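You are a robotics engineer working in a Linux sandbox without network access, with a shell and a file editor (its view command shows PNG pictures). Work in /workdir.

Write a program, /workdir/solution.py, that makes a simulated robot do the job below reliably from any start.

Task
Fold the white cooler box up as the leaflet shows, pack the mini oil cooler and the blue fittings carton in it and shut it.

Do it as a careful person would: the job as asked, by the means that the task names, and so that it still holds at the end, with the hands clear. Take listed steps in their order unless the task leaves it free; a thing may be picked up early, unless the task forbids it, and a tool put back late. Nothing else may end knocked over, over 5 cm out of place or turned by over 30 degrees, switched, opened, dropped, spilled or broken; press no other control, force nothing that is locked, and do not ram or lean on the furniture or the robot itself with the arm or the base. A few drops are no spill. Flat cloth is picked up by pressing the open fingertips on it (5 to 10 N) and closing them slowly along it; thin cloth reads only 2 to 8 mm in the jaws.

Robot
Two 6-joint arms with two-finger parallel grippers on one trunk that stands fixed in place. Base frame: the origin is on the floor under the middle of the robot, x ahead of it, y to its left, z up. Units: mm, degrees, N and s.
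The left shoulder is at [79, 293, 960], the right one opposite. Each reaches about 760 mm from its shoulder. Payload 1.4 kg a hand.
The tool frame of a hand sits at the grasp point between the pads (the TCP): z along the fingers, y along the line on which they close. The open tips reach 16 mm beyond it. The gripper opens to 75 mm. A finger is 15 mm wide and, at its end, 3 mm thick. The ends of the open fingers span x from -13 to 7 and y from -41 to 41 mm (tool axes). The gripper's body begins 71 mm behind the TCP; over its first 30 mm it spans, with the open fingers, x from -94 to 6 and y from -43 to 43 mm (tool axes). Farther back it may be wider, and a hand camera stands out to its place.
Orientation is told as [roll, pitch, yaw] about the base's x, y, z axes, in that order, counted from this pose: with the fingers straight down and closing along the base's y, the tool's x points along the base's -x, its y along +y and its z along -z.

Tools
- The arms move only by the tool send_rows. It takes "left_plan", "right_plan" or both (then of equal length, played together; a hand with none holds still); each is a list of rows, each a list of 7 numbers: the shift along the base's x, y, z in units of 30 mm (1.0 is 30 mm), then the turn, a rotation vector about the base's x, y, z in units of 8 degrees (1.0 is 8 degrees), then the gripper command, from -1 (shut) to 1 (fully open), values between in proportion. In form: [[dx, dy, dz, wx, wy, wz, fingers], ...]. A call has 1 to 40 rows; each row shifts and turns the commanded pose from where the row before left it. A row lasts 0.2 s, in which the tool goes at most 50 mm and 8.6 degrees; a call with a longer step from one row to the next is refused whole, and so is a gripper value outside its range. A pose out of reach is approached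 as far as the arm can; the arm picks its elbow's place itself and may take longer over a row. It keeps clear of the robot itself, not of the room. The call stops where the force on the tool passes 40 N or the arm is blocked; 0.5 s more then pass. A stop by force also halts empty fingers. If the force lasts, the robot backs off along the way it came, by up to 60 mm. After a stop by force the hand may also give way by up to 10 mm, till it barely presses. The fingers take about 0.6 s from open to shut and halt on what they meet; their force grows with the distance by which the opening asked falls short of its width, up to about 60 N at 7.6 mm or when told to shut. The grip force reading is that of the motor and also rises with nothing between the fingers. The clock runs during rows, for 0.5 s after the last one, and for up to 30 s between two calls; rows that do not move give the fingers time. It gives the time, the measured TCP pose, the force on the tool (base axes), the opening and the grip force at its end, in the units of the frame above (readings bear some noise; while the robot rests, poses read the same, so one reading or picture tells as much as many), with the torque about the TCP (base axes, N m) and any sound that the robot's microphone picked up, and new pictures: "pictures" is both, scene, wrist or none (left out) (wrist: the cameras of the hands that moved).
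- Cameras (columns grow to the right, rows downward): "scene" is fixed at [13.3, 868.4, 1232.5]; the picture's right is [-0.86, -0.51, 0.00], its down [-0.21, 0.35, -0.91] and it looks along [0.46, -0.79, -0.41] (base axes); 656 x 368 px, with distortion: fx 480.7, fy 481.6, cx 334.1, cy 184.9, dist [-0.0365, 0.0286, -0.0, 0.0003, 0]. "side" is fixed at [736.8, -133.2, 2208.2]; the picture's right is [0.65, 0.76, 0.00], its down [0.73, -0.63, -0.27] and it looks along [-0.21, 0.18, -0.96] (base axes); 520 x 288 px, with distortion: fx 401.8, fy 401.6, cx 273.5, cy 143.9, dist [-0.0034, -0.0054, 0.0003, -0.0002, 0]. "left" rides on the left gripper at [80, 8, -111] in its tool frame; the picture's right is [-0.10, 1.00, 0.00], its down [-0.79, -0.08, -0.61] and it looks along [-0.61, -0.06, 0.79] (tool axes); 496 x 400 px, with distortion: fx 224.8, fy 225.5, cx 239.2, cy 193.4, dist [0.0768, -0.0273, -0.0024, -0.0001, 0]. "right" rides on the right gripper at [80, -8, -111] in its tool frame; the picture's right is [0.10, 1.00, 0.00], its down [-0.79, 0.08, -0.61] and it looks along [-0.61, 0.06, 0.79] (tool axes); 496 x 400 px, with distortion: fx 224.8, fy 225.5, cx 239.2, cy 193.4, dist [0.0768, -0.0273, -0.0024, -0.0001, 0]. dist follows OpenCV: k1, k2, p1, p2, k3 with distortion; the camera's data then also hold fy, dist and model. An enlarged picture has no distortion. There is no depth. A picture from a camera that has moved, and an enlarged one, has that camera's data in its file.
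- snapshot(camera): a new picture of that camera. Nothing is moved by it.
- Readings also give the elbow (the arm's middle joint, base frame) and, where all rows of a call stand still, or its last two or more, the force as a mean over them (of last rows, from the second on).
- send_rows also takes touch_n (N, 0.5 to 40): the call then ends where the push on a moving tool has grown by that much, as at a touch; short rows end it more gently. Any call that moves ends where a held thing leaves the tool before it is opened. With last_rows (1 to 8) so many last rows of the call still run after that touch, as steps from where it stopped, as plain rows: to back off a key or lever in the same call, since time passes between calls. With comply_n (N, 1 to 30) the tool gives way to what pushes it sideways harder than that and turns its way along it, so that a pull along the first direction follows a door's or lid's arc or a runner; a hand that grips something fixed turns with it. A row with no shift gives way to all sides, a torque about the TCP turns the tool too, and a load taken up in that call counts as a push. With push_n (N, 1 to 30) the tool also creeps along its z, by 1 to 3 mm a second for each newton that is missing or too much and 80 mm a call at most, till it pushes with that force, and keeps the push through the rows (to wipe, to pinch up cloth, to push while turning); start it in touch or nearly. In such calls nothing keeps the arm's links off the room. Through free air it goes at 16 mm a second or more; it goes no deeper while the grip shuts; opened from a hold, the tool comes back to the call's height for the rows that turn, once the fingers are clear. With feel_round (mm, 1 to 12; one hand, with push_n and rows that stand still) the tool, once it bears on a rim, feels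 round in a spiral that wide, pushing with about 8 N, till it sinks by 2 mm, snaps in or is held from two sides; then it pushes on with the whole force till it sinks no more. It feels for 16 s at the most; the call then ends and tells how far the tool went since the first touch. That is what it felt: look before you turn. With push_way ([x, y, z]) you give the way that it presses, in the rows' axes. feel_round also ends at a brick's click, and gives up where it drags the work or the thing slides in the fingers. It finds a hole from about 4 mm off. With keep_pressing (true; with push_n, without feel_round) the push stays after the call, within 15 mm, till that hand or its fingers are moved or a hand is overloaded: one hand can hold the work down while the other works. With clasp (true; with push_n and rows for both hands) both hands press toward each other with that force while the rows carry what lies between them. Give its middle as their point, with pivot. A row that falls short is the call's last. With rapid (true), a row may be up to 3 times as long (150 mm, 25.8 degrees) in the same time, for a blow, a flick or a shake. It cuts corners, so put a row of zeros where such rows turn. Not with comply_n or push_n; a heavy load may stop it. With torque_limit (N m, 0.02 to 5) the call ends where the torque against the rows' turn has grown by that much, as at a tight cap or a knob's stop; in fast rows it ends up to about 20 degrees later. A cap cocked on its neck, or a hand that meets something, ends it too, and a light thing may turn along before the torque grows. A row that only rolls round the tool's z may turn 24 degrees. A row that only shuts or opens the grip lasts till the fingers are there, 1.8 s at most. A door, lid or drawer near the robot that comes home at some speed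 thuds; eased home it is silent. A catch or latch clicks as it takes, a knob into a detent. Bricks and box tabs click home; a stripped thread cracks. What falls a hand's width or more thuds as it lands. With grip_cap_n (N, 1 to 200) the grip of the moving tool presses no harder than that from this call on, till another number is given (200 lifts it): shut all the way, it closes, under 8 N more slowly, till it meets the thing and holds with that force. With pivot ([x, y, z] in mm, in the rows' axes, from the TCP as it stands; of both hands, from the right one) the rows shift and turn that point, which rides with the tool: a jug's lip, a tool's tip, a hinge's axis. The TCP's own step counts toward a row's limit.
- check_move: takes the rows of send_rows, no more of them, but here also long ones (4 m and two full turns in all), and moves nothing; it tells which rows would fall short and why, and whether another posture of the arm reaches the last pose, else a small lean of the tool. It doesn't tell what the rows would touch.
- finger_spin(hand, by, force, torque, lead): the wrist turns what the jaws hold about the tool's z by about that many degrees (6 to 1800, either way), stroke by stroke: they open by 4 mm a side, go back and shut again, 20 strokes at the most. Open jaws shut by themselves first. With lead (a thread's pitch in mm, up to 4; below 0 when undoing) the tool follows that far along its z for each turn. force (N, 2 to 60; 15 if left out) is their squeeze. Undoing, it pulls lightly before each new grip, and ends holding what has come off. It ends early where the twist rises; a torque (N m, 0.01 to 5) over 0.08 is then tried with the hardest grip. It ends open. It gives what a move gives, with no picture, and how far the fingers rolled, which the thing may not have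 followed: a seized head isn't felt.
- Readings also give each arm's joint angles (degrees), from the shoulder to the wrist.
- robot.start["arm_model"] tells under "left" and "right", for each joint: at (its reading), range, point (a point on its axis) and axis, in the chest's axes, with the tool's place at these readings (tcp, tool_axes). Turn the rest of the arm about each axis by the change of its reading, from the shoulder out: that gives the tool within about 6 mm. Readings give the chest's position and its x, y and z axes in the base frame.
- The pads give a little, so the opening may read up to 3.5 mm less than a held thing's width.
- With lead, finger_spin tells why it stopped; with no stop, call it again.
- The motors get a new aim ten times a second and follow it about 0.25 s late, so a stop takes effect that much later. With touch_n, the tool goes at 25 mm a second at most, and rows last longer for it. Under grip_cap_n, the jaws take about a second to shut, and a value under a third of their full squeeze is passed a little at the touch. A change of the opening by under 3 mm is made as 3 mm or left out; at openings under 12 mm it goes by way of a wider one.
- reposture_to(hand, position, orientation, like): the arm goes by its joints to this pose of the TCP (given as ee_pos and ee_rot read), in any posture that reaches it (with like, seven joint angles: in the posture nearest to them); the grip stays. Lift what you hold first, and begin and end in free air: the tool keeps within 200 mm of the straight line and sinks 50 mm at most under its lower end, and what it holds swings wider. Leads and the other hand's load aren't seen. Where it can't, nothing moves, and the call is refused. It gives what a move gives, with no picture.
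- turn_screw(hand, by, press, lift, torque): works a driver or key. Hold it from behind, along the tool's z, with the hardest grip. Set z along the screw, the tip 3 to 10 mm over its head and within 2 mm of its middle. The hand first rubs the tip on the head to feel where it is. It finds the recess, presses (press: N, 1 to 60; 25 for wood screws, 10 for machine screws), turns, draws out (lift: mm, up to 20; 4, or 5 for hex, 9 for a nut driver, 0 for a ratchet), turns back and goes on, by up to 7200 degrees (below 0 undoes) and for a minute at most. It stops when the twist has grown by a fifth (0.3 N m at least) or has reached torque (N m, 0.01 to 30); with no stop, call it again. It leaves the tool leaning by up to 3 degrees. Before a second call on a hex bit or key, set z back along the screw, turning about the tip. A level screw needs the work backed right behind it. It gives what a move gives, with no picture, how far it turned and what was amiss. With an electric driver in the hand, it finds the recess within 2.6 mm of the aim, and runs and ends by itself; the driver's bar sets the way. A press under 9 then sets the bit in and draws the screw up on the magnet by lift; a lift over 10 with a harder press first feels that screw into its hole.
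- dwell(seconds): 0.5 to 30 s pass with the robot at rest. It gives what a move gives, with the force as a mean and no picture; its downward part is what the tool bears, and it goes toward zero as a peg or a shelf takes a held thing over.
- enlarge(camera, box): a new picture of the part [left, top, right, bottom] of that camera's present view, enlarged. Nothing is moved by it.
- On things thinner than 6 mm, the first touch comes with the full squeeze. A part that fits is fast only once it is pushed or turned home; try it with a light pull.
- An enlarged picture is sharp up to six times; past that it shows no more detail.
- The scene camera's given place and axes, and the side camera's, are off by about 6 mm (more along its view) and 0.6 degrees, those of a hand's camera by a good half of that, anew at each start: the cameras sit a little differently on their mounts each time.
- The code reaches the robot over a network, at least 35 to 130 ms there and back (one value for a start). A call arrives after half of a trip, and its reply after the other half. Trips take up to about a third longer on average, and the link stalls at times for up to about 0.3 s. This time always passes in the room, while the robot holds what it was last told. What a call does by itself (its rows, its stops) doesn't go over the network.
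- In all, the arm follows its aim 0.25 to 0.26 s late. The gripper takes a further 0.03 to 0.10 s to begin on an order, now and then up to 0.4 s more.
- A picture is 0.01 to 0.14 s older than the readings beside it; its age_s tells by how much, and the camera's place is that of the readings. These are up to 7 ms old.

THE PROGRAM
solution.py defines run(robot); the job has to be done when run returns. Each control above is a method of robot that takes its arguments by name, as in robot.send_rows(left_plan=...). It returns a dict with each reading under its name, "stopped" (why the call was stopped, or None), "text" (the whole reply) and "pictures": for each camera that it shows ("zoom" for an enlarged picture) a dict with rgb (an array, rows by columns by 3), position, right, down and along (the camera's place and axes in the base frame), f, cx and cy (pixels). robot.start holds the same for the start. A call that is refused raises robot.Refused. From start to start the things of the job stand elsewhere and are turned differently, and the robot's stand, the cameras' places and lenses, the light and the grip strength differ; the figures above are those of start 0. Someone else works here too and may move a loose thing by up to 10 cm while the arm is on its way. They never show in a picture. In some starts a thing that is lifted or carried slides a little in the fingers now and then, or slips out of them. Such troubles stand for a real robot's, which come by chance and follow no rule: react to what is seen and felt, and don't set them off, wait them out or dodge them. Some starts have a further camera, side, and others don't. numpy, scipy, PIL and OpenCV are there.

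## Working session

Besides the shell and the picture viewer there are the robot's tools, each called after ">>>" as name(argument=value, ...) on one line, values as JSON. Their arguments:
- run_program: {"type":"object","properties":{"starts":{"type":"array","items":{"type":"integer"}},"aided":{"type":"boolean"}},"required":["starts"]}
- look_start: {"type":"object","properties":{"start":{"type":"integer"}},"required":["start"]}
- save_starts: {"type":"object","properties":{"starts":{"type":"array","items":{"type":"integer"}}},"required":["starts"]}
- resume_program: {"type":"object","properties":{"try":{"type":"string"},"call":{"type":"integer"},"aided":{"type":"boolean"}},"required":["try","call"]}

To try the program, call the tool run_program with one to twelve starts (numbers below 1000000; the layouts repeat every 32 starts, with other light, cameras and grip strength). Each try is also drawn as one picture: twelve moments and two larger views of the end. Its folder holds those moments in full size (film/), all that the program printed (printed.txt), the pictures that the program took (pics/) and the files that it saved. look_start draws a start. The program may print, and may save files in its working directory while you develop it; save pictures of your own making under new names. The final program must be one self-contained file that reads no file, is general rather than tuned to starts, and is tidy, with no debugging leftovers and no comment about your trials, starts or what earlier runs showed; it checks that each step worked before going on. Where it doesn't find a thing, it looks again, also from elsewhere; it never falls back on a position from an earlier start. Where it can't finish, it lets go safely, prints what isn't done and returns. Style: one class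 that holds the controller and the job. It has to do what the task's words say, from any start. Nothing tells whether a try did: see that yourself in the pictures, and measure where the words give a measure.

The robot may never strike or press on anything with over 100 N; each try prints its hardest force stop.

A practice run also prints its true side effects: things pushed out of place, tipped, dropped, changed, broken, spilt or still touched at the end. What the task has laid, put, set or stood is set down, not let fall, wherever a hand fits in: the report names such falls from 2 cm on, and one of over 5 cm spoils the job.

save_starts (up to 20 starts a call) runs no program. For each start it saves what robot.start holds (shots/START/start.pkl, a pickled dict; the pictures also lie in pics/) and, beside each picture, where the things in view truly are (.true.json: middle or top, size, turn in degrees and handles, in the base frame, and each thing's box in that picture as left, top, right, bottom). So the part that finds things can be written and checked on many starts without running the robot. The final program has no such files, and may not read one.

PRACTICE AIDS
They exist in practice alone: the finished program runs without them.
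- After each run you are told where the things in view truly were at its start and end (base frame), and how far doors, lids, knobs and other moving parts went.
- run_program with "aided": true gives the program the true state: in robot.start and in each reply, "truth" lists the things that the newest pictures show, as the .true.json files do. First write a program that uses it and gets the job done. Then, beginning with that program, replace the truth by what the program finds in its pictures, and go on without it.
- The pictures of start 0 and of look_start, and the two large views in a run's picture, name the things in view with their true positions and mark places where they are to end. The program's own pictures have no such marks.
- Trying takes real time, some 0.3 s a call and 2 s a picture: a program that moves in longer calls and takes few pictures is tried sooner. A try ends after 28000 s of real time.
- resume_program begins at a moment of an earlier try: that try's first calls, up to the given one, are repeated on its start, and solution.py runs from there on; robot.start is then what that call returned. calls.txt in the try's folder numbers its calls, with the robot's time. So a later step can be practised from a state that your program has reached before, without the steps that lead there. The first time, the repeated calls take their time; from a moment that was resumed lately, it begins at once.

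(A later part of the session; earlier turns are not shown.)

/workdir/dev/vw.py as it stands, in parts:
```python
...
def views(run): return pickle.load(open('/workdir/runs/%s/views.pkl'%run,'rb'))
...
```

```bash
cd /workdir; cat src/h_job.py; cat dev/dv.py; cat dev/build.py; cat dev/s2.sh dev/tr.sh dev/st.sh
```

```text
    # ---- Keeping track

    def look(s,*hands,search=(120,40)):
        """Takes a picture with each of these hands; gives the pictures, each of which tells whether it shows the box."""
        views=[s.picture(hand) for hand in hands]
        for view in views: view.found=s.fit(view,*search)
        return views
    def lookouts(s):
        """Takes the open hands to one lookout after another."""
        for poses in LOOKOUTS: s.rise(); s.goto({h:s.hover(h,Key(poses[h],width=75)) for h in HANDS}); yield
    def survey(s):
        """Finds the blank, the goods and the free part of the table."""
        views,unfitted=[],HANDS
        for _ in s.lookouts():
            unfitted=[hand for hand in unfitted if not s.fit_fingers(hand)]
            for hand in HANDS: views+=s.look(hand,search=(120,40) if any(view.found for view in views) else(280,180))
        if not any(view.found for view in views): raise Unfinished('find the blank')
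        for view in views: view.eye=s.eye(view,s.state)
        for name in SIZE:
            if not s.spot(name,views,380): raise Unfinished('find the '+name)
        s.chart(views)
    def check(s,*hands,goods=()):
        """Makes sure that the box, or else these goods, are still to be seen near where they were."""
        views=s.look(*hands,search=(0,0) if goods else(120,40))
        if not(all(s.spot(name,views,12) or s.spot(name,views,120) for name in goods) if goods else any(view.found for view in views)):
            s.missing.update(goods); raise Trouble('something is not where it was')
    def review(s):
        """Looks, from the lookouts too if need be, until it is known where things are and how the flaps stand."""
        s.rise(); found=False
        if s.outcomes: next(s.lookouts()); s.decide([s.picture(hand) for hand in HANDS],s.outcomes); s.outcomes=[]
        for i,_ in enumerate(itertools.chain([None],s.lookouts())):
            views=s.look(*(h for h in HANDS if i or norm((s.key[h].T-PARK[h])[:2,3])>5)); found|=any(view.found for view in views)
            s.missing={name for name in s.missing if not(s.spot(name,views,15) or s.spot(name,views,380 if i else 120))}
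            if found and not s.missing and not s.unsure(): return
        if s.missing or not found: raise Unfinished('find the '+(min(s.missing) if found else 'box'))
    def until(s,what,done,step,places=None,tries=8):
        """Repeats a step until what it is for is seen to be done. Where it has no room, the box is brought to another place."""
        for _ in range(tries):
            if done(): return
            try: step()
            except NoRoom:
                if places: s.bring(places); continue
            except Trouble: s.let_go()
            s.review()
        if not done(): raise Unfinished(what)

    # ---- Making room

    def swept(s,*stops):
        """The cells of the chart that the box covers on its way through these poses."""
        parts=[cloud(s.folds,[name]) for name in PANELS]; poses=[between(a,b,t) for a,b in zip((s.box,*stops),stops) for t in np.linspace(0,1,7)]
        return footprint(*(at(T,part) for T in poses for part in parts))
    def in_the_way(s,name,area): return not s.boxed(name) and(grown(footprint(outline_of(name,s.goods[name])),4)&area).any()
    def route(s,places):
        """The best of these places for the box, the stops on a way there that keeps off the furniture, and the room that this takes."""
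        best=(np.inf,)
        for place,detour in itertools.product(places,((0,0,0),(-45,0,0),(-45,-45,0),(0,-45,0))):
            goal=lying(*place); stops=[shift(detour)@between(s.box,goal,.5)]*any(detour)+[goal]; area=s.swept(*stops)
            cost=np.dot(apart(s.box@MIDDLE,goal@MIDDLE),(1,3))+2*norm(detour)+400*s.tried[place]+150*sum(s.in_the_way(name,area) for name in SIZE)
            cost+=5*(grown(area,4)&s.blocked).sum()+50*(area&s.blocked).sum()
            if cost<best[0]: best=(cost,place,stops,area)
        return best
    def clearings(s,name,area):
        """Other places on the table for one of the goods, off an area of the chart, from the best on."""
        others=footprint(*(outline_of(n,T) for n,T in s.goods.items() if n!=name)); rated=[]
        free=~grown(area|s.blocked|others,6)&(CHART[...,:2]>s.edges+10).all(2); distance=cv2.distanceTransform(free.astype('u1'),cv2.DIST_L2,3)*CELL
        for x,y,yaw in itertools.product(range(300,660,20),range(-340,200,20),range(-60,120,30)):
            goal=lying(x,y,yaw,TABLE); cells=((at(goal,rim(rectangle(*SIZE[name][:2]),30))-CHART[0,0])/CELL).round().astype(int); room=distance[cells[:,0],cells[:,1]].min()
            reach=goal[:3,3]-SHOULDER['right']; way=apart(goal,s.goods[name])[0]
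            if room>0 and way>30: rated.append((.3*max(norm(reach[:2]),450)+.05*abs(reach@goal[:3,1])+.05*way-min(room,40),goal))
        return [goal for _,goal in sorted(rated,key=itemgetter(0))[:80:1+min(3,len(rated)//30)]]
    def park(s,name,*areas):
        """Puts one of the goods down off an area, or else brings it to where it is easier to take."""
        for area in(*areas,s.swept(s.box)):
            goals=s.clearings(name,area)
            for goal in goals:
                with suppress(NoRoom): return s.shift(name,goal)
        if not goals: raise NoRoom
        s.drag(name,90*unit((goals[0]-s.goods[name])[:3,3]))
    def advance(s,goal):
        """Takes the box as far towards a goal as one hold allows."""
        flat=s.is_flat(); parts=1+int(np.divide(apart(s.box@MIDDLE,goal@MIDDLE),(170,42)).max()) if flat else 1
        for more in(1,2,4):
            with suppress(NoRoom): return(s.slide if flat else s.carry)(between(s.box,goal,1/parts/more))
        raise NoRoom
    def is_flat(s): return max(s.folds['RS'],s.folds['LS'])<60
    def lies_at(s,goal): return np.less(apart(s.box@MIDDLE,goal@MIDDLE),(24,6) if s.is_flat() else(12,3.5)).all()
    def bring(s,places):
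        _,place,stops,area=s.route(places); s.tried[place]+=1
        for name in SIZE: s.until('move the %s aside'%name,lambda:not s.in_the_way(name,area),partial(s.park,name,area))
        for stop in stops: s.until('move the box',partial(s.lies_at,stop),partial(s.advance,stop),tries=9)

    # ---- The job

    def stand(s,name,least,places):
        s.until('fold the flap '+name,lambda:s.folds[name]>=least,lambda:s.nip(name) if s.folds[name]<15.5 else s.turn(name),places,tries=12)
    def fold_front(s):
        """The wall top has to give before the inner wall does: only then do the two spring down into the slots."""
        if s.folds['FW']<75: s.clicks=0
        if s.folds['FW']+s.folds['WT']+s.folds['IW']<min(18,11+3*s.tried['hoist']): s.nip('WT')
        elif s.folds['FW']<30: s.tried['hoist']+=1; s.hoist()
        else: s.roll()
    def pack(s,name):
        try: s.shift(name,s.box@BERTH[name])
        except NoRoom: s.park(name)
    def boxed(s,name): return s.folds['FW']>80 and(abs(at(inv(s.box),s.goods[name][:3,3])[:2])<(90,70)).all()
    def packed(s,name):
        """Whether one of the goods lies within the walls, with room for the lid's flaps round it."""
        outline=outline_of(name,inv(s.box)@s.goods[name])
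        return s.folds['FW']>80 and(abs(outline[:,:2]-(0,3))<(80,56)).all()
    def pack_all(s):
        for name in SIZE: s.until('pack the '+name,partial(s.packed,name),partial(s.pack,name))
    def close(s):
        """The goods may have slid to where the lid's wings are to go, so they are looked at first."""
        s.missing.update(SIZE); s.review(); s.pack_all()
        if s.folds['BW']<15: s.lift()
        else: s.shut()
    def is_locked(s): return s.clicks>=2 and s.folds['FW']>75 and not s.outcomes
    def lid(s): return s.folds['BW']+s.folds['LID']
    def work(s):
        s.survey()
        for name in sorted(FOR_SIDE,key=lambda name:s.route(FOR_SIDE[name])[0]): s.bring(FOR_SIDE[name]); s.stand(name,78,FOR_SIDE[name])
        s.bring(FOR_FRONT)
        for name in('RF','LF','LB','RB'): s.until('fold the ear '+name,lambda:s.folds[name]>=70,partial(s.ear,name),FOR_FRONT)
        s.until('lock the front wall',s.is_locked,s.fold_front,FOR_FRONT,tries=12)
        s.pack_all(); s.bring(FOR_WINGS)
        for name,least in(('RW',87),('LW',87),('TK',42)): s.stand(name,least,FOR_WINGS)
        s.bring(FOR_LID)
        s.until('shut the lid',lambda:s.lid()>150,s.close,FOR_LID)
        if s.lid()<174: raise Unfinished('keep the lid down')
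def run(robot):
    job=Job(robot)
    try: job.work()
    except(Trouble,Unfinished,robot.Refused) as why: job.let_go(); print('Not done: could not',why)
"""dev subclass of the built Job: logging, comparison with the truth, resume"""
import sys,pickle,copy,time,os,traceback
import built
from built import *
np.set_printoptions(precision=1,suppress=True,linewidth=200)
SHORT={'left side':'LS','right side':'RS','left front ear':'LF','right front ear':'RF','left back ear':'LB','right back ear':'RB','front wall':'FW','wall top':'WT','inner wall':'IW','back wall':'BW','lid':'LID','left lid wing':'LW','right lid wing':'RW','lid flap':'TK'}
PV={'LS':(-91.5,0),'RS':(91.5,0),'FW':(0,-71.6),'BW':(0,71.5)}
SKIP=('jl','robot','views','snaps','trace','skip','rescue','stop','t0')
def fmt(v): return ','.join('%.0f'%x for x in v)
class Dev(Job):
    friction=False; rescue=True; skip=0; stop=999
    def __init__(s,robot,resume=None):
        s.views=[]; s.jl=[]; s.snaps={}; s.trace=[]; s.t0=time.time()
        if resume:
            s.__dict__.update(pickle.load(open('/workdir/runs/%s/snaps.pkl'%resume[0],'rb'))[resume[1]]); s.robot=robot; s.__dict__.setdefault('trail',dict.fromkeys(HANDS,FRICTION)); s.__dict__.setdefault('outcomes',[]); s.friction=False; s.skip=s.index; s.index=0; s.depth=0; s.line=''
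            return
        s.n=0; s.tf={}; s.tb=None; s.tg={}; s.line=''; s.index=0; s.depth=0; s.tilt=0; super().__init__(robot); s.truth(robot.start)
    def truth(s,r):
        T={}
        for t in r.get('truth',[]):
            n=t['name']
            if n in SIZE: s.tg[n]=np.r_[t['centre'],t['yaw'],t.get('tilt',0)]
            elif n=='white cooler box': T['']=t
            elif 'now' in t:
                k=SHORT.get(n.replace('white cooler box','').strip(' :,-()').replace("'s ",''))
                if k: T[k]=t; s.tf[k]=t['now']
        if '' in T:
            c=T['']['centre']; s.tb=np.r_[c[:2],T['']['yaw']]; s.tilt=T[''].get('tilt',0); A=np.array([(0,0)]+[PV[n] for n in PV if n in T],float); B=np.array([c[:2]]+[T[n]['pivot'][:2] for n in PV if n in T],float)
            if len(A)>2:
                z=((B-B.mean(0))@[1,1j]*np.conj((A-A.mean(0))@[1,1j])).sum(); z/=abs(z); o=B.mean(0)@[1,1j]-z*(A.mean(0)@[1,1j]); s.tb=np.array([o.real,o.imag,np.degrees(np.angle(z))])
    def call(s,name,**k):
        r=super().call(name,**k); s.n+=1; s.truth(r)
        for key,text in r.items():
            if 'out of reach' in key: s.say('SHORT%d(%s)'%(s.n,text[:90]))
        if r.get('heard'): s.say('HEARD(%s)'%r['heard'])
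        if r.get('stopped'): s.trace.append('%d STOPTEXT '%s.n+r['text'][:420].replace('\n',' | ')); s.say('STOP%d(%s)'%(s.n,r['stopped'][:50]))
        if name=='send_rows':
            for h in HANDS:
                if h+'_plan' in k: s.jl.append((s.n,h,ik(h,s.commanded[h]),s.joints_for(h,s.key[h].T),s.joints(h),s.lag[h].copy(),s.key[h].force,s.miss(h)))
            B=inv(lying(*s.tb)) if s.tb is not None else np.eye(4)
            s.trace.append('%d t%.0f '%(s.n,r['time'])+' '.join('%s want %s at %s F%s w%.1f'%(h[0],fmt(at(inv(s.box)@s.key[h].T,s.key[h].contact)),fmt(at(inv(s.box)@s.true_pose(h),s.key[h].contact)),fmt(-B[:3,:3]@r[h+'_wrist_force']),r[h+'_width']) for h in HANDS if h+'_plan' in k)
                +' | '+' '.join('%s%.0f'%kv for kv in s.tf.items() if abs(kv[1]-s.__dict__.setdefault('shown',{}).get(kv[0],0))>.9)+' B%s t%s'%(fmt(s.tb) if s.tb is not None else'',s.tilt)); s.shown=dict(s.tf)
        return r
    def say(s,t): s.line+=' '+t
    def flush(s):
        if s.line: print(s.line.strip()[:230],flush=True); s.trace.append('## '+s.line)
        s.line=''
    def fit(s,view,*search,**more):
        rec=dict(n=s.n,view=view,search=search,state=s.state.copy(),cov=s.covariance.copy(),card=dict(s.card),goods=dict(s.goods),tf=dict(s.tf),tb=s.tb,tg=dict(s.tg),last={k:v for k,v in s.last.items() if k not in('pictures','truth','arm_model')},mounts=s.mounts)
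        ok=super().fit(view,*search,**more); met=s.align(view,s.state,s.unsure(),(2.5,))[2]; rec.update(view=None,name=view.name,camera=view.camera,after=s.state.copy(),ok=ok); s.views.append(rec)
        s.say('%s%d%s'%(view.name[0],met*99.9,'' if ok else'!')); return ok
    def choose(s,options,*a,**k):
        r=super().choose(options,*a,**k); m=r[1]; s.say('%s%s:%s(%s)'%(m.func.__name__[:-5],''.join(x[:3] for x in m.args if isinstance(x,str)),r[0][0].upper(),','.join(map(str,m.keywords.values())))); return r
    def allows(s,hand,keys):
        ok=super().allows(hand,keys)
        if not ok: s.say('NOTALLOWED')
        return ok
    def decide(s,views,outcomes): super().decide(views,outcomes); s.say('DECIDE(%s)'%fmt([s.folds[n] for n in outcomes[0]]))
    def slide(s,goal): super().slide(goal); s.say('slid to %s'%fmt(planar(goal)))
    def let_go(s): s.say('TROUBLE(%s)'%str(sys.exc_info()[1])[:40]); super().let_go()
    def compare(s):
        if s.tb is None: return
        e=s.state[BOX]-s.tb; e[2]=(e[2]+180)%360-180; was=s.__dict__.get('told',{}); s.told=dict(s.tf); bad={}
        s.say('B%s e%s'%(fmt(s.tb),fmt(e)))
        for n,a in s.tf.items():
            d=s.folds[n]-a
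            if abs(a-was.get(n,0))>3 or abs(d)>5: s.say('%s%.0f%+.0f%s'%(n,a,d,'?'*(n in s.unsure())))
            if abs(d)>7 or n in s.unsure(): bad[n]=a
        if s.rescue and(bad or norm(e[:2])>30):
            st=s.state.copy(); s.say('RESCUE')
            if norm(e[:2])>30: st[BOX]=s.tb; s.doubt(BOX,(10,10,3))
            for n,a in bad.items(): st[FOLD[n]]=a; s.covariance[FOLD[n]]=s.covariance[:,FOLD[n]]=0; s.doubt(FOLD[n],2)
            s.believe(st)
    def spot(s,name,views,radius):
        ok=super().spot(name,views,radius)
        if ok and name in s.tg:
            g=s.tg[name]; e=planar(inv(lying(g[0],g[1],g[3]))@lying(*s.tb)@inv(s.box)@s.goods[name]); e[2]=(e[2]+90)%180-90; s.say('%s@%s e%s'%(name[:4],fmt(g),fmt(e)))
        elif not ok: s.say('%s!%d'%(name[:4],radius))
        return ok
    def fit_fingers(s,hand): ok=super().fit_fingers(hand); s.say('ff%s%d'%(hand[0],ok)); return ok
    def snap(s):
        s.snaps[s.n]=copy.deepcopy({k:v for k,v in s.__dict__.items() if k not in SKIP}); s.snaps[s.n]['last'].pop('pictures',None); s.say('[%d t%.0f]'%(s.n,s.last['time']))
    def review(s):
        try: super().review()
        except Unfinished:
            s.say('LOST')
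            if not s.rescue: raise
            for n in s.missing: g=s.tg[n]; s.goods[n]=lying(g[0],g[1],g[3],g[2]-13)
            s.missing=set()
        s.compare(); s.snap(); s.flush()
        if s.last['time']>s.stop: raise Unfinished('stop')
    def top(s,f,*a,**k):
        if s.depth==0:
            s.index+=1
            if s.index<s.skip: return
        s.depth+=1
        try: f(*a,**k)
        finally: s.depth-=1
    def survey(s):
        def f(): Job.survey(s); s.probe(); s.say('edges %s'%fmt(s.edges)); s.compare(); s.index+=1; s.snap(); s.index-=1; s.flush()
        s.top(f)
    def probe(s):
        if not s.friction: return
        out=[]
        def goq(Q,n=2):
            P={}
            for h,q in Q.items():
                T=fk(h,q); was=s.commanded[h]; s.commanded[h]=T; P[h+'_plan']=[(np.r_[(T[:3,3]-was[:3,3])/30/n,rotvec(T[:3,:3]@was[:3,:3].T)/8/n,1]).tolist()]*n
            s.call('send_rows',**P)
        for x,y,lean in((330,200,5),(480,160,30)):
            P={h:np.array([x,SIDE[h]*y,850.]) for h in HANDS}; s.goto({h:Key(pose(P[h],leaning(h,P[h],lean)),width=75) for h in HANDS}); Q={h:ik(h,s.commanded[h]) for h in HANDS}; w=np.array([1,1,-1,1,1,1])
            for a in(3,0,None,-3,0,None,.3,.6,.3,0,-.3,-.6,-.9,-1.2,-1.5):
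                if a is None: s.call('dwell',seconds=2)
                else: goq({h:Q[h]+a*w for h in HANDS})
                out.append((x,a,{h:(s.joints(h)-Q[h])*w for h in HANDS}))
        pickle.dump(out,open('probe.pkl','wb'))
    def bring(s,places):
        if s.depth==0 and s.index+1==s.skip:
            for p in places: s.tried[p]=0
        s.top(super().bring,places)
    def until(s,*a,**k): s.top(super().until,*a,**k)
    def route(s,places): r=super().route(places); s.say('>%s%s'%(fmt(r[1]),'+via'*(len(r[2])-1))); return r
    def save(s):
        s.flush(); pickle.dump(s.jl,open('jl.pkl','wb')); pickle.dump(s.views,open('views.pkl','wb')); pickle.dump(s.snaps,open('snaps.pkl','wb')); open('trace.txt','w').write('\n'.join(s.trace)+'\n')
        open('steps.txt','w').write('\n'.join(t[3:] for t in s.trace if t.startswith('##'))+'\n')
def go(robot,resume=None,cls=Dev,**options):
    if resume and isinstance(resume[-1],str):
        import glob
        resume=[(f.split('/')[-2],n) for r in resume for f in glob.glob('/workdir/runs/%s_*/snaps.pkl'%r) for n,v in pickle.load(open(f,'rb')).items() if abs(v['last']['time']-robot.start['time'])<.3 and norm(np.subtract(v['last']['right_ee_pos'],robot.start['right_ee_pos']))<2][-1]
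    options['stop']=options.get('stop',999)+robot.start['time']
    s=cls(robot,resume); s.__dict__.update(options); out=sys.stdout; sys.stdout=open(os.devnull,'w')
    try: s.work(); s.say('DONE')
    except(Trouble,Unfinished) as e: s.say('UNFINISHED %r'%e)
    except Exception: s.say('CRASH'); s.trace.append('## '+traceback.format_exc())
    finally: last=s.line; s.save(); sys.stdout=out; print(last[-60:],'t%.0f real %.0f'%(s.last['time'],time.time()-s.t0))
import glob,os
t=''.join(open(f).read() for f in sorted(glob.glob('/workdir/src/*.py'))); p='/workdir/dev/built.py'
if not os.path.exists(p) or open(p).read()!=t: open(p+str(os.getpid()),'w').write(t); os.replace(p+str(os.getpid()),p)
#!/bin/bash
# s2.sh RUN [width]: compact step log without the box's place
/workdir/dev/st.sh $1 400 | sed -E 's/ B[0-9]+,-?[0-9]+,-?[0-9]+( e[-0-9,]+)?//; s/ (mini|blue)@[-0-9,]+//g; s/ [lr][5-7][0-9]\b//g; s/STOP([0-9]+)\(\((left|right) hand\): the /STOP\1(/g; s/ TROUBLE\(\((left|right) hand\): the [a-z ]*\)//g' | cut -c1-${2:-150}
#!/bin/bash
# tr.sh RUN a b [hand to drop]
awk -v a=$2 -v b=$3 '$1>=a&&$1<=b' /workdir/runs/$1/trace.txt | sed -E "s/ ${4:-x} want [^F]*F[^ ]* w[0-9.]*//" | cut -c1-170
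#!/bin/bash
sed -E 's/ [lr](9[0-9]|8[0-9])\b//g; s/ e-?[0-9],-?[0-9],-?[0-9]\b//g; s/stopped in row [0-9]+ //g' /workdir/runs/$1/steps.txt | cut -c1-${2:-210}
```

```bash
cd /workdir; dev/s2.sh 080_start8 220 | tail -5; dev/tr.sh 080_start8 248 280; grep -n "click" runs/080_start8/*.txt | head; ls runs/080_start8
```

```text
 >352,35,9 carry:L(RS,20,0,1) [215 t390]
 nipWT:R(26,0,1,42) WT4+10 IW21-13 RF82+4 [228 t410]
 hoistWT:R(-22,0,1,15,75) FW38-0 WT7+7 IW21-8 RF87-1 [248 t444]
 roll:R(20,0,-1) DECIDE(90,80,99) FW90+0 WT77+3 IW102-3 RS90+1 [277 t482]
 UNFINISHED Unfinished('stop')
249 t450 l want -0,30,97 at 6,29,99 F1,0,0 w0.0 r want 20,-136,110 at 20,-138,109 F-1,1,-0 w37.1 |  B349,36,9 t0
252 t452 l want -0,30,15 at 0,32,17 F0,-1,-1 w0.0 |  B349,36,9 t0
253 t453 l want -0,30,15 at -1,29,16 F-0,-0,-2 w0.0 |  B349,36,9 t0
254 t455 l want -0,30,1 at -8,37,-2 F1,1,-16 w0.0 |  B349,36,9 t0
255 t456 l want -0,30,1 at -8,37,-2 F1,0,-19 w0.0 r want 20,-136,45 at 20,-136,45 F-0,0,-1 w37.1 |  B349,36,9 t0
257 t458 l want 0,30,1 at -8,36,-1 F1,-0,-21 w0.0 r want 20,-136,45 at 20,-136,44 F0,1,-1 w37.1 |  B349,36,9 t0
258 t458 r want 20,-136,45 at 19,-136,45 F-1,-0,-0 w37.1 |  B349,36,9 t0
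259 t460 l want 0,30,1 at -8,36,-1 F1,-0,-20 w0.0 r want 20,-115,58 at 18,-114,58 F-1,0,1 w37.1 | FW46 B349,36,9 t0
260 t461 l want 0,30,1 at -7,34,-1 F2,-2,-19 w0.0 r want 20,-59,70 at 18,-62,65 F0,3,1 w37.1 | FW90 WT10 IW24 LF90 RF90 B349,36,9 t0
261 t462 l want 0,30,1 at -8,34,-1 F-0,-4,-20 w0.0 r want 20,-52,64 at 17,-56,61 F1,5,-5 w37.1 | WT18 IW36 B349,36,9 t0
262 t463 l want 0,30,1 at -7,34,-1 F1,-0,-18 w0.0 r want 20,-49,54 at 18,-57,58 F2,3,-7 w31.2 | WT21 IW41 B349,36,9 t0
263 t465 l want 0,30,1 at -7,35,-1 F2,0,-17 w0.0 r want 20,-47,45 at 17,-53,51 F2,2,-9 w31.3 | WT40 IW46 RF92 B349,36,9 t0
264 t466 l want 0,30,1 at -7,35,-1 F1,-1,-18 w0.0 r want 20,-46,36 at 17,-50,29 F1,-2,-6 w31.5 | FW88 WT97 IW43 RF90 LS90 RS90 B349,36,9 t0
265 t468 l want 0,30,1 at -7,34,-1 F1,-2,-18 w0.0 r want 20,-47,24 at 17,-44,11 F0,-0,-4 w31.3 | IW52 B349,36,9 t0
266 t470 l want 0,30,1 at -7,34,-1 F2,-2,-20 w0.0 r want 20,-61,22 at 17,-57,11 F-1,0,2 w8.7 | FW90 WT70 IW110 LS89 B349,36,9 t0
267 t471 l want 0,30,1 at -7,34,-1 F1,-1,-18 w0.0 r want 20,-62,21 at 17,-57,9 F5,6,-3 w9.1 | WT74 IW107 B349,36,10 t0
268 t472 l want 0,30,1 at -6,33,1 F3,-5,-23 w0.0 r want 20,-63,20 at 19,-56,15 F4,10,-4 w9.9 | WT75 IW105 BW3 B350,36,10 t3
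269 t474 l want 0,30,1 at -6,33,3 F1,-7,-25 w0.0 r want 20,-64,19 at 21,-56,20 F8,12,-6 w11.1 | WT78 IW102 BW6 B351,36,11 t6
270 t475 l want 0,30,1 at -6,33,-1 F0,-2,-17 w0.0 r want 20,-62,21 at 21,-57,11 F-4,1,1 w8.8 | WT76 IW104 BW0 B351,36,11 t0
271 t477 l want 0,30,1 at -7,35,-2 F0,0,-17 w0.0 r want 20,-62,76 at 20,-59,76 F1,1,1 w31.9 | FW90 IW102 B351,36,11 t0
272 t479 l want 0,30,109 at -1,29,112 F0,0,1 w0.0 r want 20,-62,109 at 21,-59,109 F0,0,0 w31.9 |  B352,35,11 t0
273 t482 l want -15,140,239 at -16,140,238 F1,-1,1 w75.0 r want -69,-195,239 at -67,-193,241 F-2,-1,-1 w74.5 |  B352,36,11 t0
calls.txt
film
film.png
jl.pkl
pics
printed.txt
snaps.pkl
solution.py
steps.txt
trace.txt
views.pkl
```

```bash
cd /workdir; dev/s2.sh 080_start11 260 | tail -12; dev/tr.sh 080_start11 191 215
```

```text
 turnRS:L(0,-22,1,15) RF-13+0 RB-14-1 RS89+1 [119 t207]
 >352,35,9 shiftmin:R(24,-1,0,24) r36! [139 t236]
 carry:R(RS,20,15,-1) [154 t255]
 earRF:R(0,1,0,152) RF87-0 [174 t291]
 earLF:R(-12,-1,28,152) LF87+0 [191 t326]
 earLB:R(0,-1,0,152) r42! SHORT199(row 1 (row 1: the arm would meet the robot's body; short by 3.0 mm and 0.0 degrees)) TROUBLE(a row fell short) SHORT200(row 1 (row 1: the arm would meet the robot's body; short by 10.0 mm and 0.0 degrees)) [204 t350]
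 earLB:R(0,-1,28,152) LB87+0 [223 t386]
 earRB:L(0,1,0,152) RB86+1 [241 t423]
 nipWT:R(26,-7,1,42) r48 WT9-3 [256 t445]
 hoistWT:R(22,-12,1,15,75) FW32+0 WT12-6 IW4+5 [276 t476]
 roll:R(-20,25,-1) r46! TROUBLE(the wall is not in the fingers) DECIDE(33,7,9) r0! FW44+0 WT11-5 [318 t539]
 UNFINISHED Unfinished('stop')
192 t338 l want 0,185,69 at -0,182,69 F0,0,-0 w0.0 r want -100,98,70 at -97,100,72 F-1,-1,-0 w29.8 |  B341,41,9 t0
195 t341 l want 0,185,16 at -3,183,16 F1,-0,-2 w0.0 |  B341,41,9 t0
196 t342 l want 0,185,16 at -3,185,14 F-1,-1,0 w0.0 |  B341,41,9 t0
197 t343 l want 0,185,16 at 1,186,15 F0,0,0 w0.0 |  B341,41,9 t0
198 t345 l want 0,185,2 at 2,189,-0 F1,2,-10 w0.0 |  B341,41,9 t0
199 t346 l want 0,185,2 at 2,189,-0 F1,-0,-11 w0.0 r want -100,98,57 at -100,95,58 F-1,-1,-1 w29.8 |  B341,41,9 t0
200 t347 r want -100,95,91 at -100,95,58 F0,-0,-1 w33.9 |  B341,41,9 t0
201 t349 l want 2,204,28 at 5,205,30 F0,1,0 w0.0 |  B341,41,9 t0
202 t350 l want 2,204,70 at 5,206,73 F0,1,0 w0.0 r want -100,95,70 at -100,94,67 F-1,-2,2 w33.9 |  B341,41,9 t0
205 t360 l want -0,185,69 at 4,186,70 F-1,-1,-1 w0.0 r want -100,98,70 at -100,101,71 F1,2,-0 w29.8 |  B341,41,9 t0
208 t362 l want -0,185,16 at -2,184,16 F0,-0,-1 w0.0 |  B341,41,9 t0
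209 t363 l want -0,185,16 at -2,186,14 F0,-0,0 w0.0 |  B341,41,9 t0
210 t364 l want -0,185,16 at 2,185,15 F0,1,0 w0.0 |  B341,41,9 t0
211 t366 l want -0,185,2 at 2,187,-0 F2,-1,-11 w0.0 |  B341,41,9 t0
212 t367 l want -0,185,2 at 2,187,0 F1,-2,-12 w0.0 r want -100,98,57 at -99,99,57 F0,1,-1 w29.8 |  B341,41,9 t0
214 t368 l want -0,185,2 at 2,187,0 F-0,-1,-12 w0.0 r want -100,98,57 at -100,97,53 F1,2,-0 w29.8 |  B341,41,9 t0
215 t369 r want -100,98,57 at -99,99,57 F-2,-2,1 w29.8 |  B341,41,9 t0
```

```bash
cd /workdir; dev/tr.sh 080_start11 276 320 l; echo; dev/tr.sh 080_start3 225 300 l| grep -B12 -A8 -i "FW90" | tail -32 ; grep -h HEARD runs/08*/steps.txt runs/07[5-9]*/steps.txt | cut -c1-260
```

```text
277 t483 r want -20,-142,97 at -17,-143,98 F-2,-0,2 w37.1 |  B338,46,11 t0
280 t485 |  B338,46,11 t0
281 t486 |  B338,46,11 t0
282 t487 |  B338,46,11 t0
283 t489 |  B338,46,11 t0
284 t490 r want -20,-142,33 at -19,-153,28 F1,0,-2 w37.1 | FW9 WT11 IW3 B338,46,11 t0
285 t491 r want -20,-142,33 at -22,-137,34 F1,-0,-1 w37.1 | FW12 B338,46,11 t0
286 t492 r want -20,-142,33 at -21,-139,34 F-0,0,1 w37.1 |  B338,46,11 t0
288 t493 r want -20,-142,33 at -21,-138,34 F0,0,1 w37.1 |  B338,46,11 t0
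289 t494 r want -20,-142,33 at -19,-140,34 F-1,-0,1 w37.1 |  B338,46,11 t0
290 t495 r want -20,-142,33 at -18,-144,33 F-1,-1,-1 w37.1 |  B338,46,11 t0
291 t496 r want -20,-125,50 at -20,-123,53 F-1,1,1 w37.1 | FW15 B338,46,11 t0
292 t497 r want -20,-63,72 at -20,-70,64 F1,3,-1 w37.4 | FW50 WT15 IW5 B338,46,11 t0
293 t498 r want -20,-51,63 at -27,-67,47 F-0,2,-0 w37.4 | FW44 B338,46,11 t0
294 t500 r want -20,-49,54 at -40,-74,29 F1,2,0 w30.7 | FW43 WT16 IW6 B338,46,11 t0
295 t501 r want -20,-47,45 at -46,-83,17 F1,1,0 w30.7 |  B338,46,11 t0
296 t503 r want -20,-46,36 at -47,-81,12 F1,2,-4 w30.7 | FW40 WT24 IW11 B338,46,11 t0
297 t505 r want -20,-47,24 at -46,-74,7 F2,2,-4 w31.0 | FW46 WT26 IW13 LF100 B338,46,11 t0
298 t507 r want -20,-61,22 at -44,-61,21 F5,3,-10 w2.2 | FW89 WT1 IW-4 LF98 RF90 B338,46,11 t0
299 t509 r want -31,-61,53 at -34,-69,49 F-1,0,1 w12.5 | FW74 WT12 IW4 LF88 RF88 B338,46,11 t0
300 t511 | FW60 B334,64,11 t1
301 t512 r want -31,-61,107 at -29,-63,108 F0,1,1 w12.5 | FW44 WT11 B332,80,10 t0
302 t514 r want -71,-199,239 at -70,-202,236 F0,-0,1 w74.9 |  B332,80,10 t0
307 t523 r want -68,-236,239 at -66,-237,239 F-1,-0,1 w74.9 |  B332,80,10 t0
310 t529 r want -53,-239,239 at -50,-237,242 F-1,-0,-1 w74.9 |  B332,80,10 t0
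313 t534 r want 11,-280,288 at 11,-278,289 F2,-1,0 w74.9 |  B332,80,10 t0
316 t539 r want -24,-365,228 at -25,-366,224 F0,-1,0 w74.9 |  B332,80,10 t0

 roll:R(20,0,-1) l60 r74 r75 HEARD(click, click) l99 r99 DECIDE(90,80,99) l87 r87 B365,32,9 e-6,9,2 IW100-1 WT79+1 FW90-0 RS90+1 [286 t505]
 roll:R(20,0,-1) l72 r74 r63 HEARD(click, click) l97 r94 DECIDE(90,80,99) l92 r87 B349,37,10 e1,5,1 IW102-3 WT77+3 FW90+0 RF90+0 RS90+1 [321 t540]
 roll:R(0,0,-1) l65 r67 r67 HEARD(click, click) l97 r82 DECIDE(90,80,99) l90 r69 B341,51,13 e13,-7,-1 LS89-2 LF90+1 IW101-2 WT78+2 FW90-1 RF90+0 RS89+1 [281 t470]
 roll:R(20,0,-1) l89 r68 r71 HEARD(click, click) l96 r99 DECIDE(90,80,99) l89 r77 B356,32,9 e1,5,1 LS89-1 FW90+0 WT78+2 IW100-2 RS89+1 RF90+0 [317 t522]
 roll:R(20,0,-1) l73 r65 r57 HEARD(click, click) l96 r92 DECIDE(90,80,99) l90 r74 B350,37,11 e-1,2,0 LS89-1 FW90-0 RS89+1 WT79+1 IW100-1 RF90+0 [314 t532]
 roll:R(20,12,-1) l65 r92 r90 HEARD(click, click) l93 r99 DECIDE(90,80,99) l92 r85 B342,32,8 e11,8,1 LS89-2 LF90-0 FW90+1 WT79+1 RS89+1 IW100-1 RF90+0 [420 t658]
 roll:R(20,0,-1) l94 r85 r75 HEARD(click, click) l97 r90 DECIDE(90,80,99) l89 r87 B347,29,10 e8,6,1 FW89-0 LF90+0 WT80-0 LS89-2 IW99+0 RS89+1 [302 t486]
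 roll:R(20,0,-1) l81 r68 r59 HEARD(click, click) l97 r85 DECIDE(90,80,99) l92 r85 B351,35,12 e2,4,1 LS89-1 FW90+0 RS89+1 WT78+2 IW100-2 [356 t581]
```

```bash
cd /workdir; cat runs/080_start8/printed.txt | cut -c1-400| tail; sed -n 262,275p runs/080_start8/calls.txt | cut -c1-250; cat dev/vw.py; cat dev/e8.py
```

```text
 UNFINISHED Unfinished('stop') t482 real 731
262 444.4 s snapshot
263 450.1 s send_rows
264 450.1 s snapshot
265 450.3 s snapshot
266 452.0 s send_rows
267 452.8 s send_rows
268 454.8 s send_rows
269 456.0 s send_rows
270 456.0 s snapshot
271 456.5 s check_move
272 457.6 s send_rows
273 458.4 s send_rows
274 459.6 s send_rows
275 460.8 s send_rows
"""offline: recorded views.  vw.py RUN n n n -> /tmp/vw.png (features at belief with true folds)"""
import sys,pickle; sys.path.insert(0,'/workdir/dev'); import build
from built import *
np.set_printoptions(precision=1,suppress=True,linewidth=200)
class Off(Job):
    def __init__(s,rec):
        s.rec=rec; s.last=rec['last']; s.mounts=rec['mounts']; s.card=dict(rec['card']); s.goods={}; s.covariance=rec['cov'].copy(); s.believe(rec['state'].copy()); s.goods=dict(rec['goods']); s.view=s.picture(rec['name'])
    def call(s,name,**k): return {'pictures':{s.rec['name']:s.rec['camera']}}
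    def true_state(s):
        st=s.rec['after'].copy()
        for n,a in s.rec['tf'].items(): st[FOLD[n]]=a
        return st
def views(run): return pickle.load(open('/workdir/runs/%s/views.pkl'%run,'rb'))
def draw(s,state,z=1):
    v=s.view; im=v.camera['rgb'].copy(); im[~v.seen]=im[~v.seen]*.7; im=cv2.resize(im,None,fx=z,fy=z); fr=s.frames(v,state)
    for i,n in enumerate(PANELS):
        P=at(fr[i],rim(SHAPE[n],4)); P=P[P[:,2]>30]
        for p in project(v.camera,P):
            x,y=((p+.5)*z).astype(int)
            if 0<=x<im.shape[1] and 0<=y<im.shape[0]: im[y,x]=(0,120,255)
    _,_,px,n=s.features(v,state,np.ones(15,bool))
    if len(px):
        o,c=find_edges(v.white,px,n,2.5)
        for p,g in zip(px,(c>.3)&(abs(o)<1.5)): cv2.circle(im,tuple(((p+.5)*z).astype(int).tolist()),1,(0,255,0) if g else(255,0,0),-1)
    cv2.putText(im,'%d %s n%d'%(s.rec['n'],v.name,len(px)),(4,14),0,.5,(255,255,0)); return im
def sheet(ims,path='/tmp/vw.png',cols=3):
    ims=ims+[ims[0]*0]*(-len(ims)%cols); cv2.imwrite(path,np.vstack([np.hstack(ims[i:i+cols]) for i in range(0,len(ims),cols)])[...,::-1])
if __name__=='__main__':
    V={r['n']:r for r in views(sys.argv[1])}; ims=[]
    for n in map(int,sys.argv[2:]): s=Off(V[n]); ims.append(draw(s,s.true_state()))
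    sheet(ims)
from dv import *
class X(Dev):
    def pack_all(s): raise Unfinished('locked')
    def roll(s):
        try: super().roll()
        finally: s.stop=0
```

```bash
cd /workdir; for r in 080_start3 080_start12 078_start6 078_start9; do echo $r; grep -n "FW9[0-9]\|FW8[5-9]\|WT[6-9][0-9]\|IW1[01][0-9]\|IW9" runs/$r/trace.txt | grep -v '##' | sed -E "s/ l want [^F]*F[^ ]* w[0-9.]*//" | cut -c1-150 | head -9; done
```

```text
080_start3
233:303 t515 r want 20,-60,71 at 20,-63,68 F-0,2,-0 w36.9 | LF89 IW6 WT23 FW87 RF89 B348,37,10 t0
234:304 t516 r want 20,-51,63 at 19,-53,62 F2,3,-4 w37.2 | IW12 WT37 FW91 RF92 B348,37,10 t0
236:306 t519 r want 20,-47,45 at 21,-49,47 F3,-1,-9 w30.6 | WT76 RF94 RS88 B348,37,10 t0
237:307 t520 r want 20,-46,36 at 21,-51,38 F2,0,-11 w30.6 | IW17 WT98 FW88 LS90 RF91 RS90 B348,37,10 t0
239:309 t523 r want 20,-61,22 at 21,-53,21 F3,4,-2 w18.0 | IW63 WT96 RF90 B348,37,10 t0
240:310 t525 r want 20,-61,22 at 21,-54,22 F1,4,-2 w13.8 | IW88 WT79 B348,37,10 t0
241:311 t527 r want 20,-61,22 at 20,-55,22 F2,3,-0 w9.0 | IW108 WT70 FW90 B348,37,10 t0
242:312 t528 r want 20,-62,21 at 21,-56,20 F3,5,-7 w9.3 | IW106 WT74 B348,37,10 t0
243:313 t529 r want 20,-63,20 at 21,-56,19 F4,7,-6 w10.8 | IW101 WT80 B349,37,10 t0
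080_start12
202:269 t479 r want 20,-58,69 at 19,-62,65 F-0,2,1 w37.2 | LF90 IW29 WT6 FW90 RF90 B364,30,8 t0
206:273 t485 r want 20,-46,36 at 18,-53,27 F1,-1,-6 w30.4 | LF90 IW58 WT93 FW88 RF90 RS89 B364,30,8 t0
207:274 t486 r want 20,-47,24 at 16,-47,7 F3,-1,-4 w30.4 | IW60 WT97 B364,30,8 t0
208:275 t488 r want 20,-61,22 at 17,-57,8 F-2,0,-2 w8.6 | IW111 WT70 FW90 B364,31,8 t0
209:276 t490 r want 20,-62,21 at 18,-56,6 F3,5,-2 w9.0 | IW107 WT74 B364,31,8 t0
210:277 t492 r want 20,-63,20 at 19,-56,11 F4,8,-3 w10.1 | BW3 IW104 WT76 B365,31,9 t3
211:278 t493 r want 20,-64,19 at 20,-55,17 F2,8,-5 w11.8 | BW6 IW101 WT79 B365,31,9 t5
213:280 t497 r want 20,-62,76 at 21,-60,75 F0,1,1 w31.9 | IW100 FW90 B365,32,9 t0
078_start6
212:280 t455 r want 20,-61,71 at 19,-63,67 F-1,2,0 w37.2 | FW91 LF91 WT10 IW18 RF91 B346,29,10 t0
213:281 t456 r want 20,-51,64 at 19,-55,62 F2,5,-6 w37.2 | FW92 LF107 WT21 IW29 RF110 B346,29,10 t0
218:286 t463 r want 20,-50,62 at 20,-51,62 F1,2,-2 w36.7 | FW91 LF94 WT38 IW19 RF93 B346,29,10 t0
219:287 t465 r want 20,-49,54 at 20,-50,55 F-0,-0,-6 w31.2 | FW90 WT51 IW25 B346,29,10 t0
220:288 t466 r want 20,-47,45 at 21,-49,48 F2,-0,-8 w31.2 | LF97 WT64 LS85 IW29 RF97 RS85 B346,29,10 t0
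221:289 t468 r want 20,-46,36 at 21,-51,36 F0,-1,-7 w31.2 | LF93 WT94 LS90 IW33 RF93 RS90 B346,29,10 t0
222:290 t470 r want 20,-47,24 at 21,-43,13 F1,-0,-5 w28.6 | LF92 WT98 IW51 RF92 B346,29,10 t0
223:291 t472 r want 20,-61,22 at 20,-52,13 F3,3,2 w20.9 | FW89 LF90 WT95 IW64 RF90 B346,29,10 t0
224:292 t474 r want 20,-61,22 at 20,-57,15 F3,3,2 w8.6 | FW90 WT76 LS89 IW104 RS89 B346,29,10 t0
078_start9
256:334 t549 r want 20,-58,69 at 20,-62,64 F0,2,0 w36.9 | LF91 FW91 WT14 IW22 RF91 B349,35,11 t0
257:335 t550 r want 20,-51,64 at 20,-57,59 F2,3,-4 w36.9 | LF103 FW92 WT23 IW29 RF103 B349,35,11 t0
262:340 t558 r want 20,-50,62 at 20,-52,63 F2,2,-2 w38.2 | LF93 FW91 WT31 IW23 RF93 B349,35,11 t0
263:341 t560 r want 20,-49,54 at 20,-51,54 F3,-0,-6 w31.2 | FW89 WT46 IW33 B349,35,11 t0
264:342 t561 r want 20,-47,45 at 21,-50,49 F2,0,-8 w31.2 | LF96 FW90 WT53 IW38 RF96 B349,35,11 t0
265:343 t562 r want 20,-46,36 at 21,-51,35 F-0,-1,-8 w31.2 | LS88 LF93 RS88 WT84 IW44 RF93 B349,35,11 t0
266:344 t564 r want 20,-47,24 at 19,-45,11 F2,-2,-4 w30.9 | LS90 LF90 FW88 RS90 WT97 IW52 RF90 B349,35,11 t0
267:345 t566 r want 20,-61,22 at 18,-57,11 F-1,0,-3 w9.1 | LS88 FW90 RS88 WT71 IW109 B349,35,11 t0
268:346 t567 r want 20,-62,21 at 19,-57,10 F5,6,-1 w9.1 | WT74 IW106 B349,35,11 t0
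```

```bash
cd /workdir; grep -h "WT7[0-9]\|WT8[0-2]" runs/07[5-9]*/trace.txt runs/080*/trace.txt | grep -v '##' | sed -E "s/ l want [^F]*F[^ ]* w[0-9.]*//" | grep "want -\?[0-9]*,-6[34]" | cut -c1-110
```

```text
272 t458 r want -0,-63,20 at 2,-57,14 F7,8,-5 w9.7 | BW3 IW102 WT78 B342,52,15 t3
273 t460 r want 0,-64,19 at 3,-57,21 F7,11,-8 w10.4 | BW6 IW101 WT80 B343,52,15 t6
308 t513 r want 20,-63,20 at 21,-56,15 F4,9,-6 w10.0 | WT77 IW104 BW2 B356,32,8 t2
309 t514 r want 20,-64,19 at 22,-55,21 F6,10,-8 w11.0 | WT79 IW101 BW5 B356,32,9 t5
306 t520 r want 20,-63,20 at 21,-57,18 F2,7,-6 w11.2 | WT80 IW101 B350,37,11 t0
412 t648 r want 20,-63,20 at 19,-57,13 F5,10,-6 w11.1 | WT79 IW101 B342,32,8 t1
294 t477 r want 20,-63,20 at 21,-57,14 F3,9,-4 w10.8 | WT80 IW100 B346,29,10 t1
347 t568 r want 20,-63,20 at 20,-57,13 F2,8,-4 w9.9 | BW2 WT76 IW104 B350,35,11 t2
348 t570 r want 20,-64,19 at 19,-60,3 F2,6,-4 w17.7 | BW0 WT79 IW101 B350,36,12 t0
277 t492 r want 20,-63,20 at 19,-56,11 F4,8,-3 w10.1 | BW3 IW104 WT76 B365,31,9 t3
278 t493 r want 20,-64,19 at 20,-55,17 F2,8,-5 w11.8 | BW6 IW101 WT79 B365,31,9 t5
313 t529 r want 20,-63,20 at 21,-56,19 F4,7,-6 w10.8 | IW101 WT80 B349,37,10 t0
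268 t472 r want 20,-63,20 at 19,-56,15 F4,10,-4 w9.9 | WT75 IW105 BW3 B350,36,10 t3
269 t474 r want 20,-64,19 at 21,-56,20 F8,12,-6 w11.1 | WT78 IW102 BW6 B351,36,11 t6
```

```bash
cd /workdir; cat dev/v3.py; cat > dev/v5.py <<'E'
"""collect decide events -> dev/decides.pkl"""
from vw import *
import glob
out=[]
for f in sorted(glob.glob('/workdir/runs/0[78][0-9]_*/views.pkl')):
    run=f.split('/')[-2]
    if int(run[:3])<72: continue
    try: V=views(run)
    except Exception as e: continue
    for a,b in zip(V,V[1:]):
        if a['search']==(60,15) and b['search']==(60,15) and a['name']=='left' and len(a['state'])==77:
            out.append((run,a,b)); t=b['tf']; print(run,a['n'],[round(t[n]) for n in('FW','WT','IW','BW','LID','TK')])
pickle.dump(out,open('/tmp/decides.pkl','wb'))
E
cd dev; OMP_NUM_THREADS=1 python3 v5.py | column -c 200
```

```text
"""offline sequential replay of recorded views with the present filter"""
from vw import *
import time
def replay(run,hi=9999,cls=Off,verbose=False,corrupt=None):
    V=[r for r in views(run) if r['n']<=hi]; prev=None; R=[]; out=[]
    for r in V:
        s=cls(r); s.clicks=0; s.outcomes=[]
        if prev is not None:
            st,cov,after,n=prev; s.goods={}; s.covariance=cov; s.believe(st); d=np.diag(r['cov']); moved=norm(r['state'][BOX]-after[BOX])>1e-6
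            folds={k:r['state'][FOLD[k]] for k in HINGE if abs(r['state'][FOLD[k]]-after[FOLD[k]])>1e-6}
            if moved and d[BOX][0]>400: s.expect(lying(*r['state'][BOX]))
            elif folds or d[BOX][2]>1.5**2: s.expect()
            st=s.state.copy()
            for k,a in folds.items(): i=FOLD[k]; st[i]=a; s.covariance[i]=s.covariance[:,i]=0; s.covariance[i,i]=d[i]
            s.believe(st); s.view=s.picture(r['name'])
            if r['n']<20 and norm((r['state']-after)[:48])>1e-6: s.covariance=r['cov'].copy(); s.believe(r['state'].copy()); s.view=s.picture(r['name'])
        before,P=s.state.copy(),s.covariance.copy(); E0=inv(s.eye(s.view,before))@s.box; s.got=None; s.note=''
        acc=s.accept
        def accept(state,cov): s.got=state.copy(); acc(state,cov)
        s.accept=accept; ok=s.fit(s.view,*r['search']); prev=(s.state.copy(),s.covariance.copy(),r['after'],r['n'])
        if ok:
            dx=s.got-before; chi=dx@np.linalg.solve(P,dx); met=s.align(s.view,s.state,s.unsure(),(2.5,))[2]; E1=inv(s.eye(s.view,s.state))@s.box; tip=at(inv(E1)@inv(s.mounts[r['name']]),TIP)
            jump=norm(at(E1,tip)-at(E0,tip)); fe=np.mean([abs(s.folds[k]-a) for k,a in r['tf'].items() if k not in s.unsure()]) if r['tf'] else 0; e=s.state[BOX]-r['tb'] if r['tb'] is not None else ZERO
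            R.append((r['n'],chi,met,jump,r['search']==(0,0),fe,norm(e[:2]),norm(s.got[SHAKE]/DOUBT[SHAKE])))
        if verbose: out.append('%d%s%s'%(r['n'],r['name'][0],s.note)+(' chi%.0f sh%.1f m%.0f j%.0f'%(chi,R[-1][-1],met*100,jump) if ok else' !'))
    R=np.array(R); near=R[:,4]>0
    print(run,'found %d/%d'%(len(R),len(V)),'chi med %.0f 90%% %.0f max %.0f'%tuple(np.percentile(R[:,1],(50,90,100))),'shake 90%% %.1f max %.1f'%tuple(np.percentile(R[:,7],(90,100))),'met %.3f'%R[:,2].mean(),'jump %.2f'%R[near,3].mean(),'folds %.2f'%R[:,5].mean(),'box %.1f'%R[:,6].mean(),flush=True)
    if verbose: print(' | '.join(out))
if __name__=='__main__':
    for run in sys.argv[1:]: replay(run.split(':')[0],int((run+':9999').split(':')[1]),verbose=':' in run)bash: column: command not found
Exception ignored on flushing sys.stdout:
BrokenPipeError: [Errno 32] Broken pipe
```

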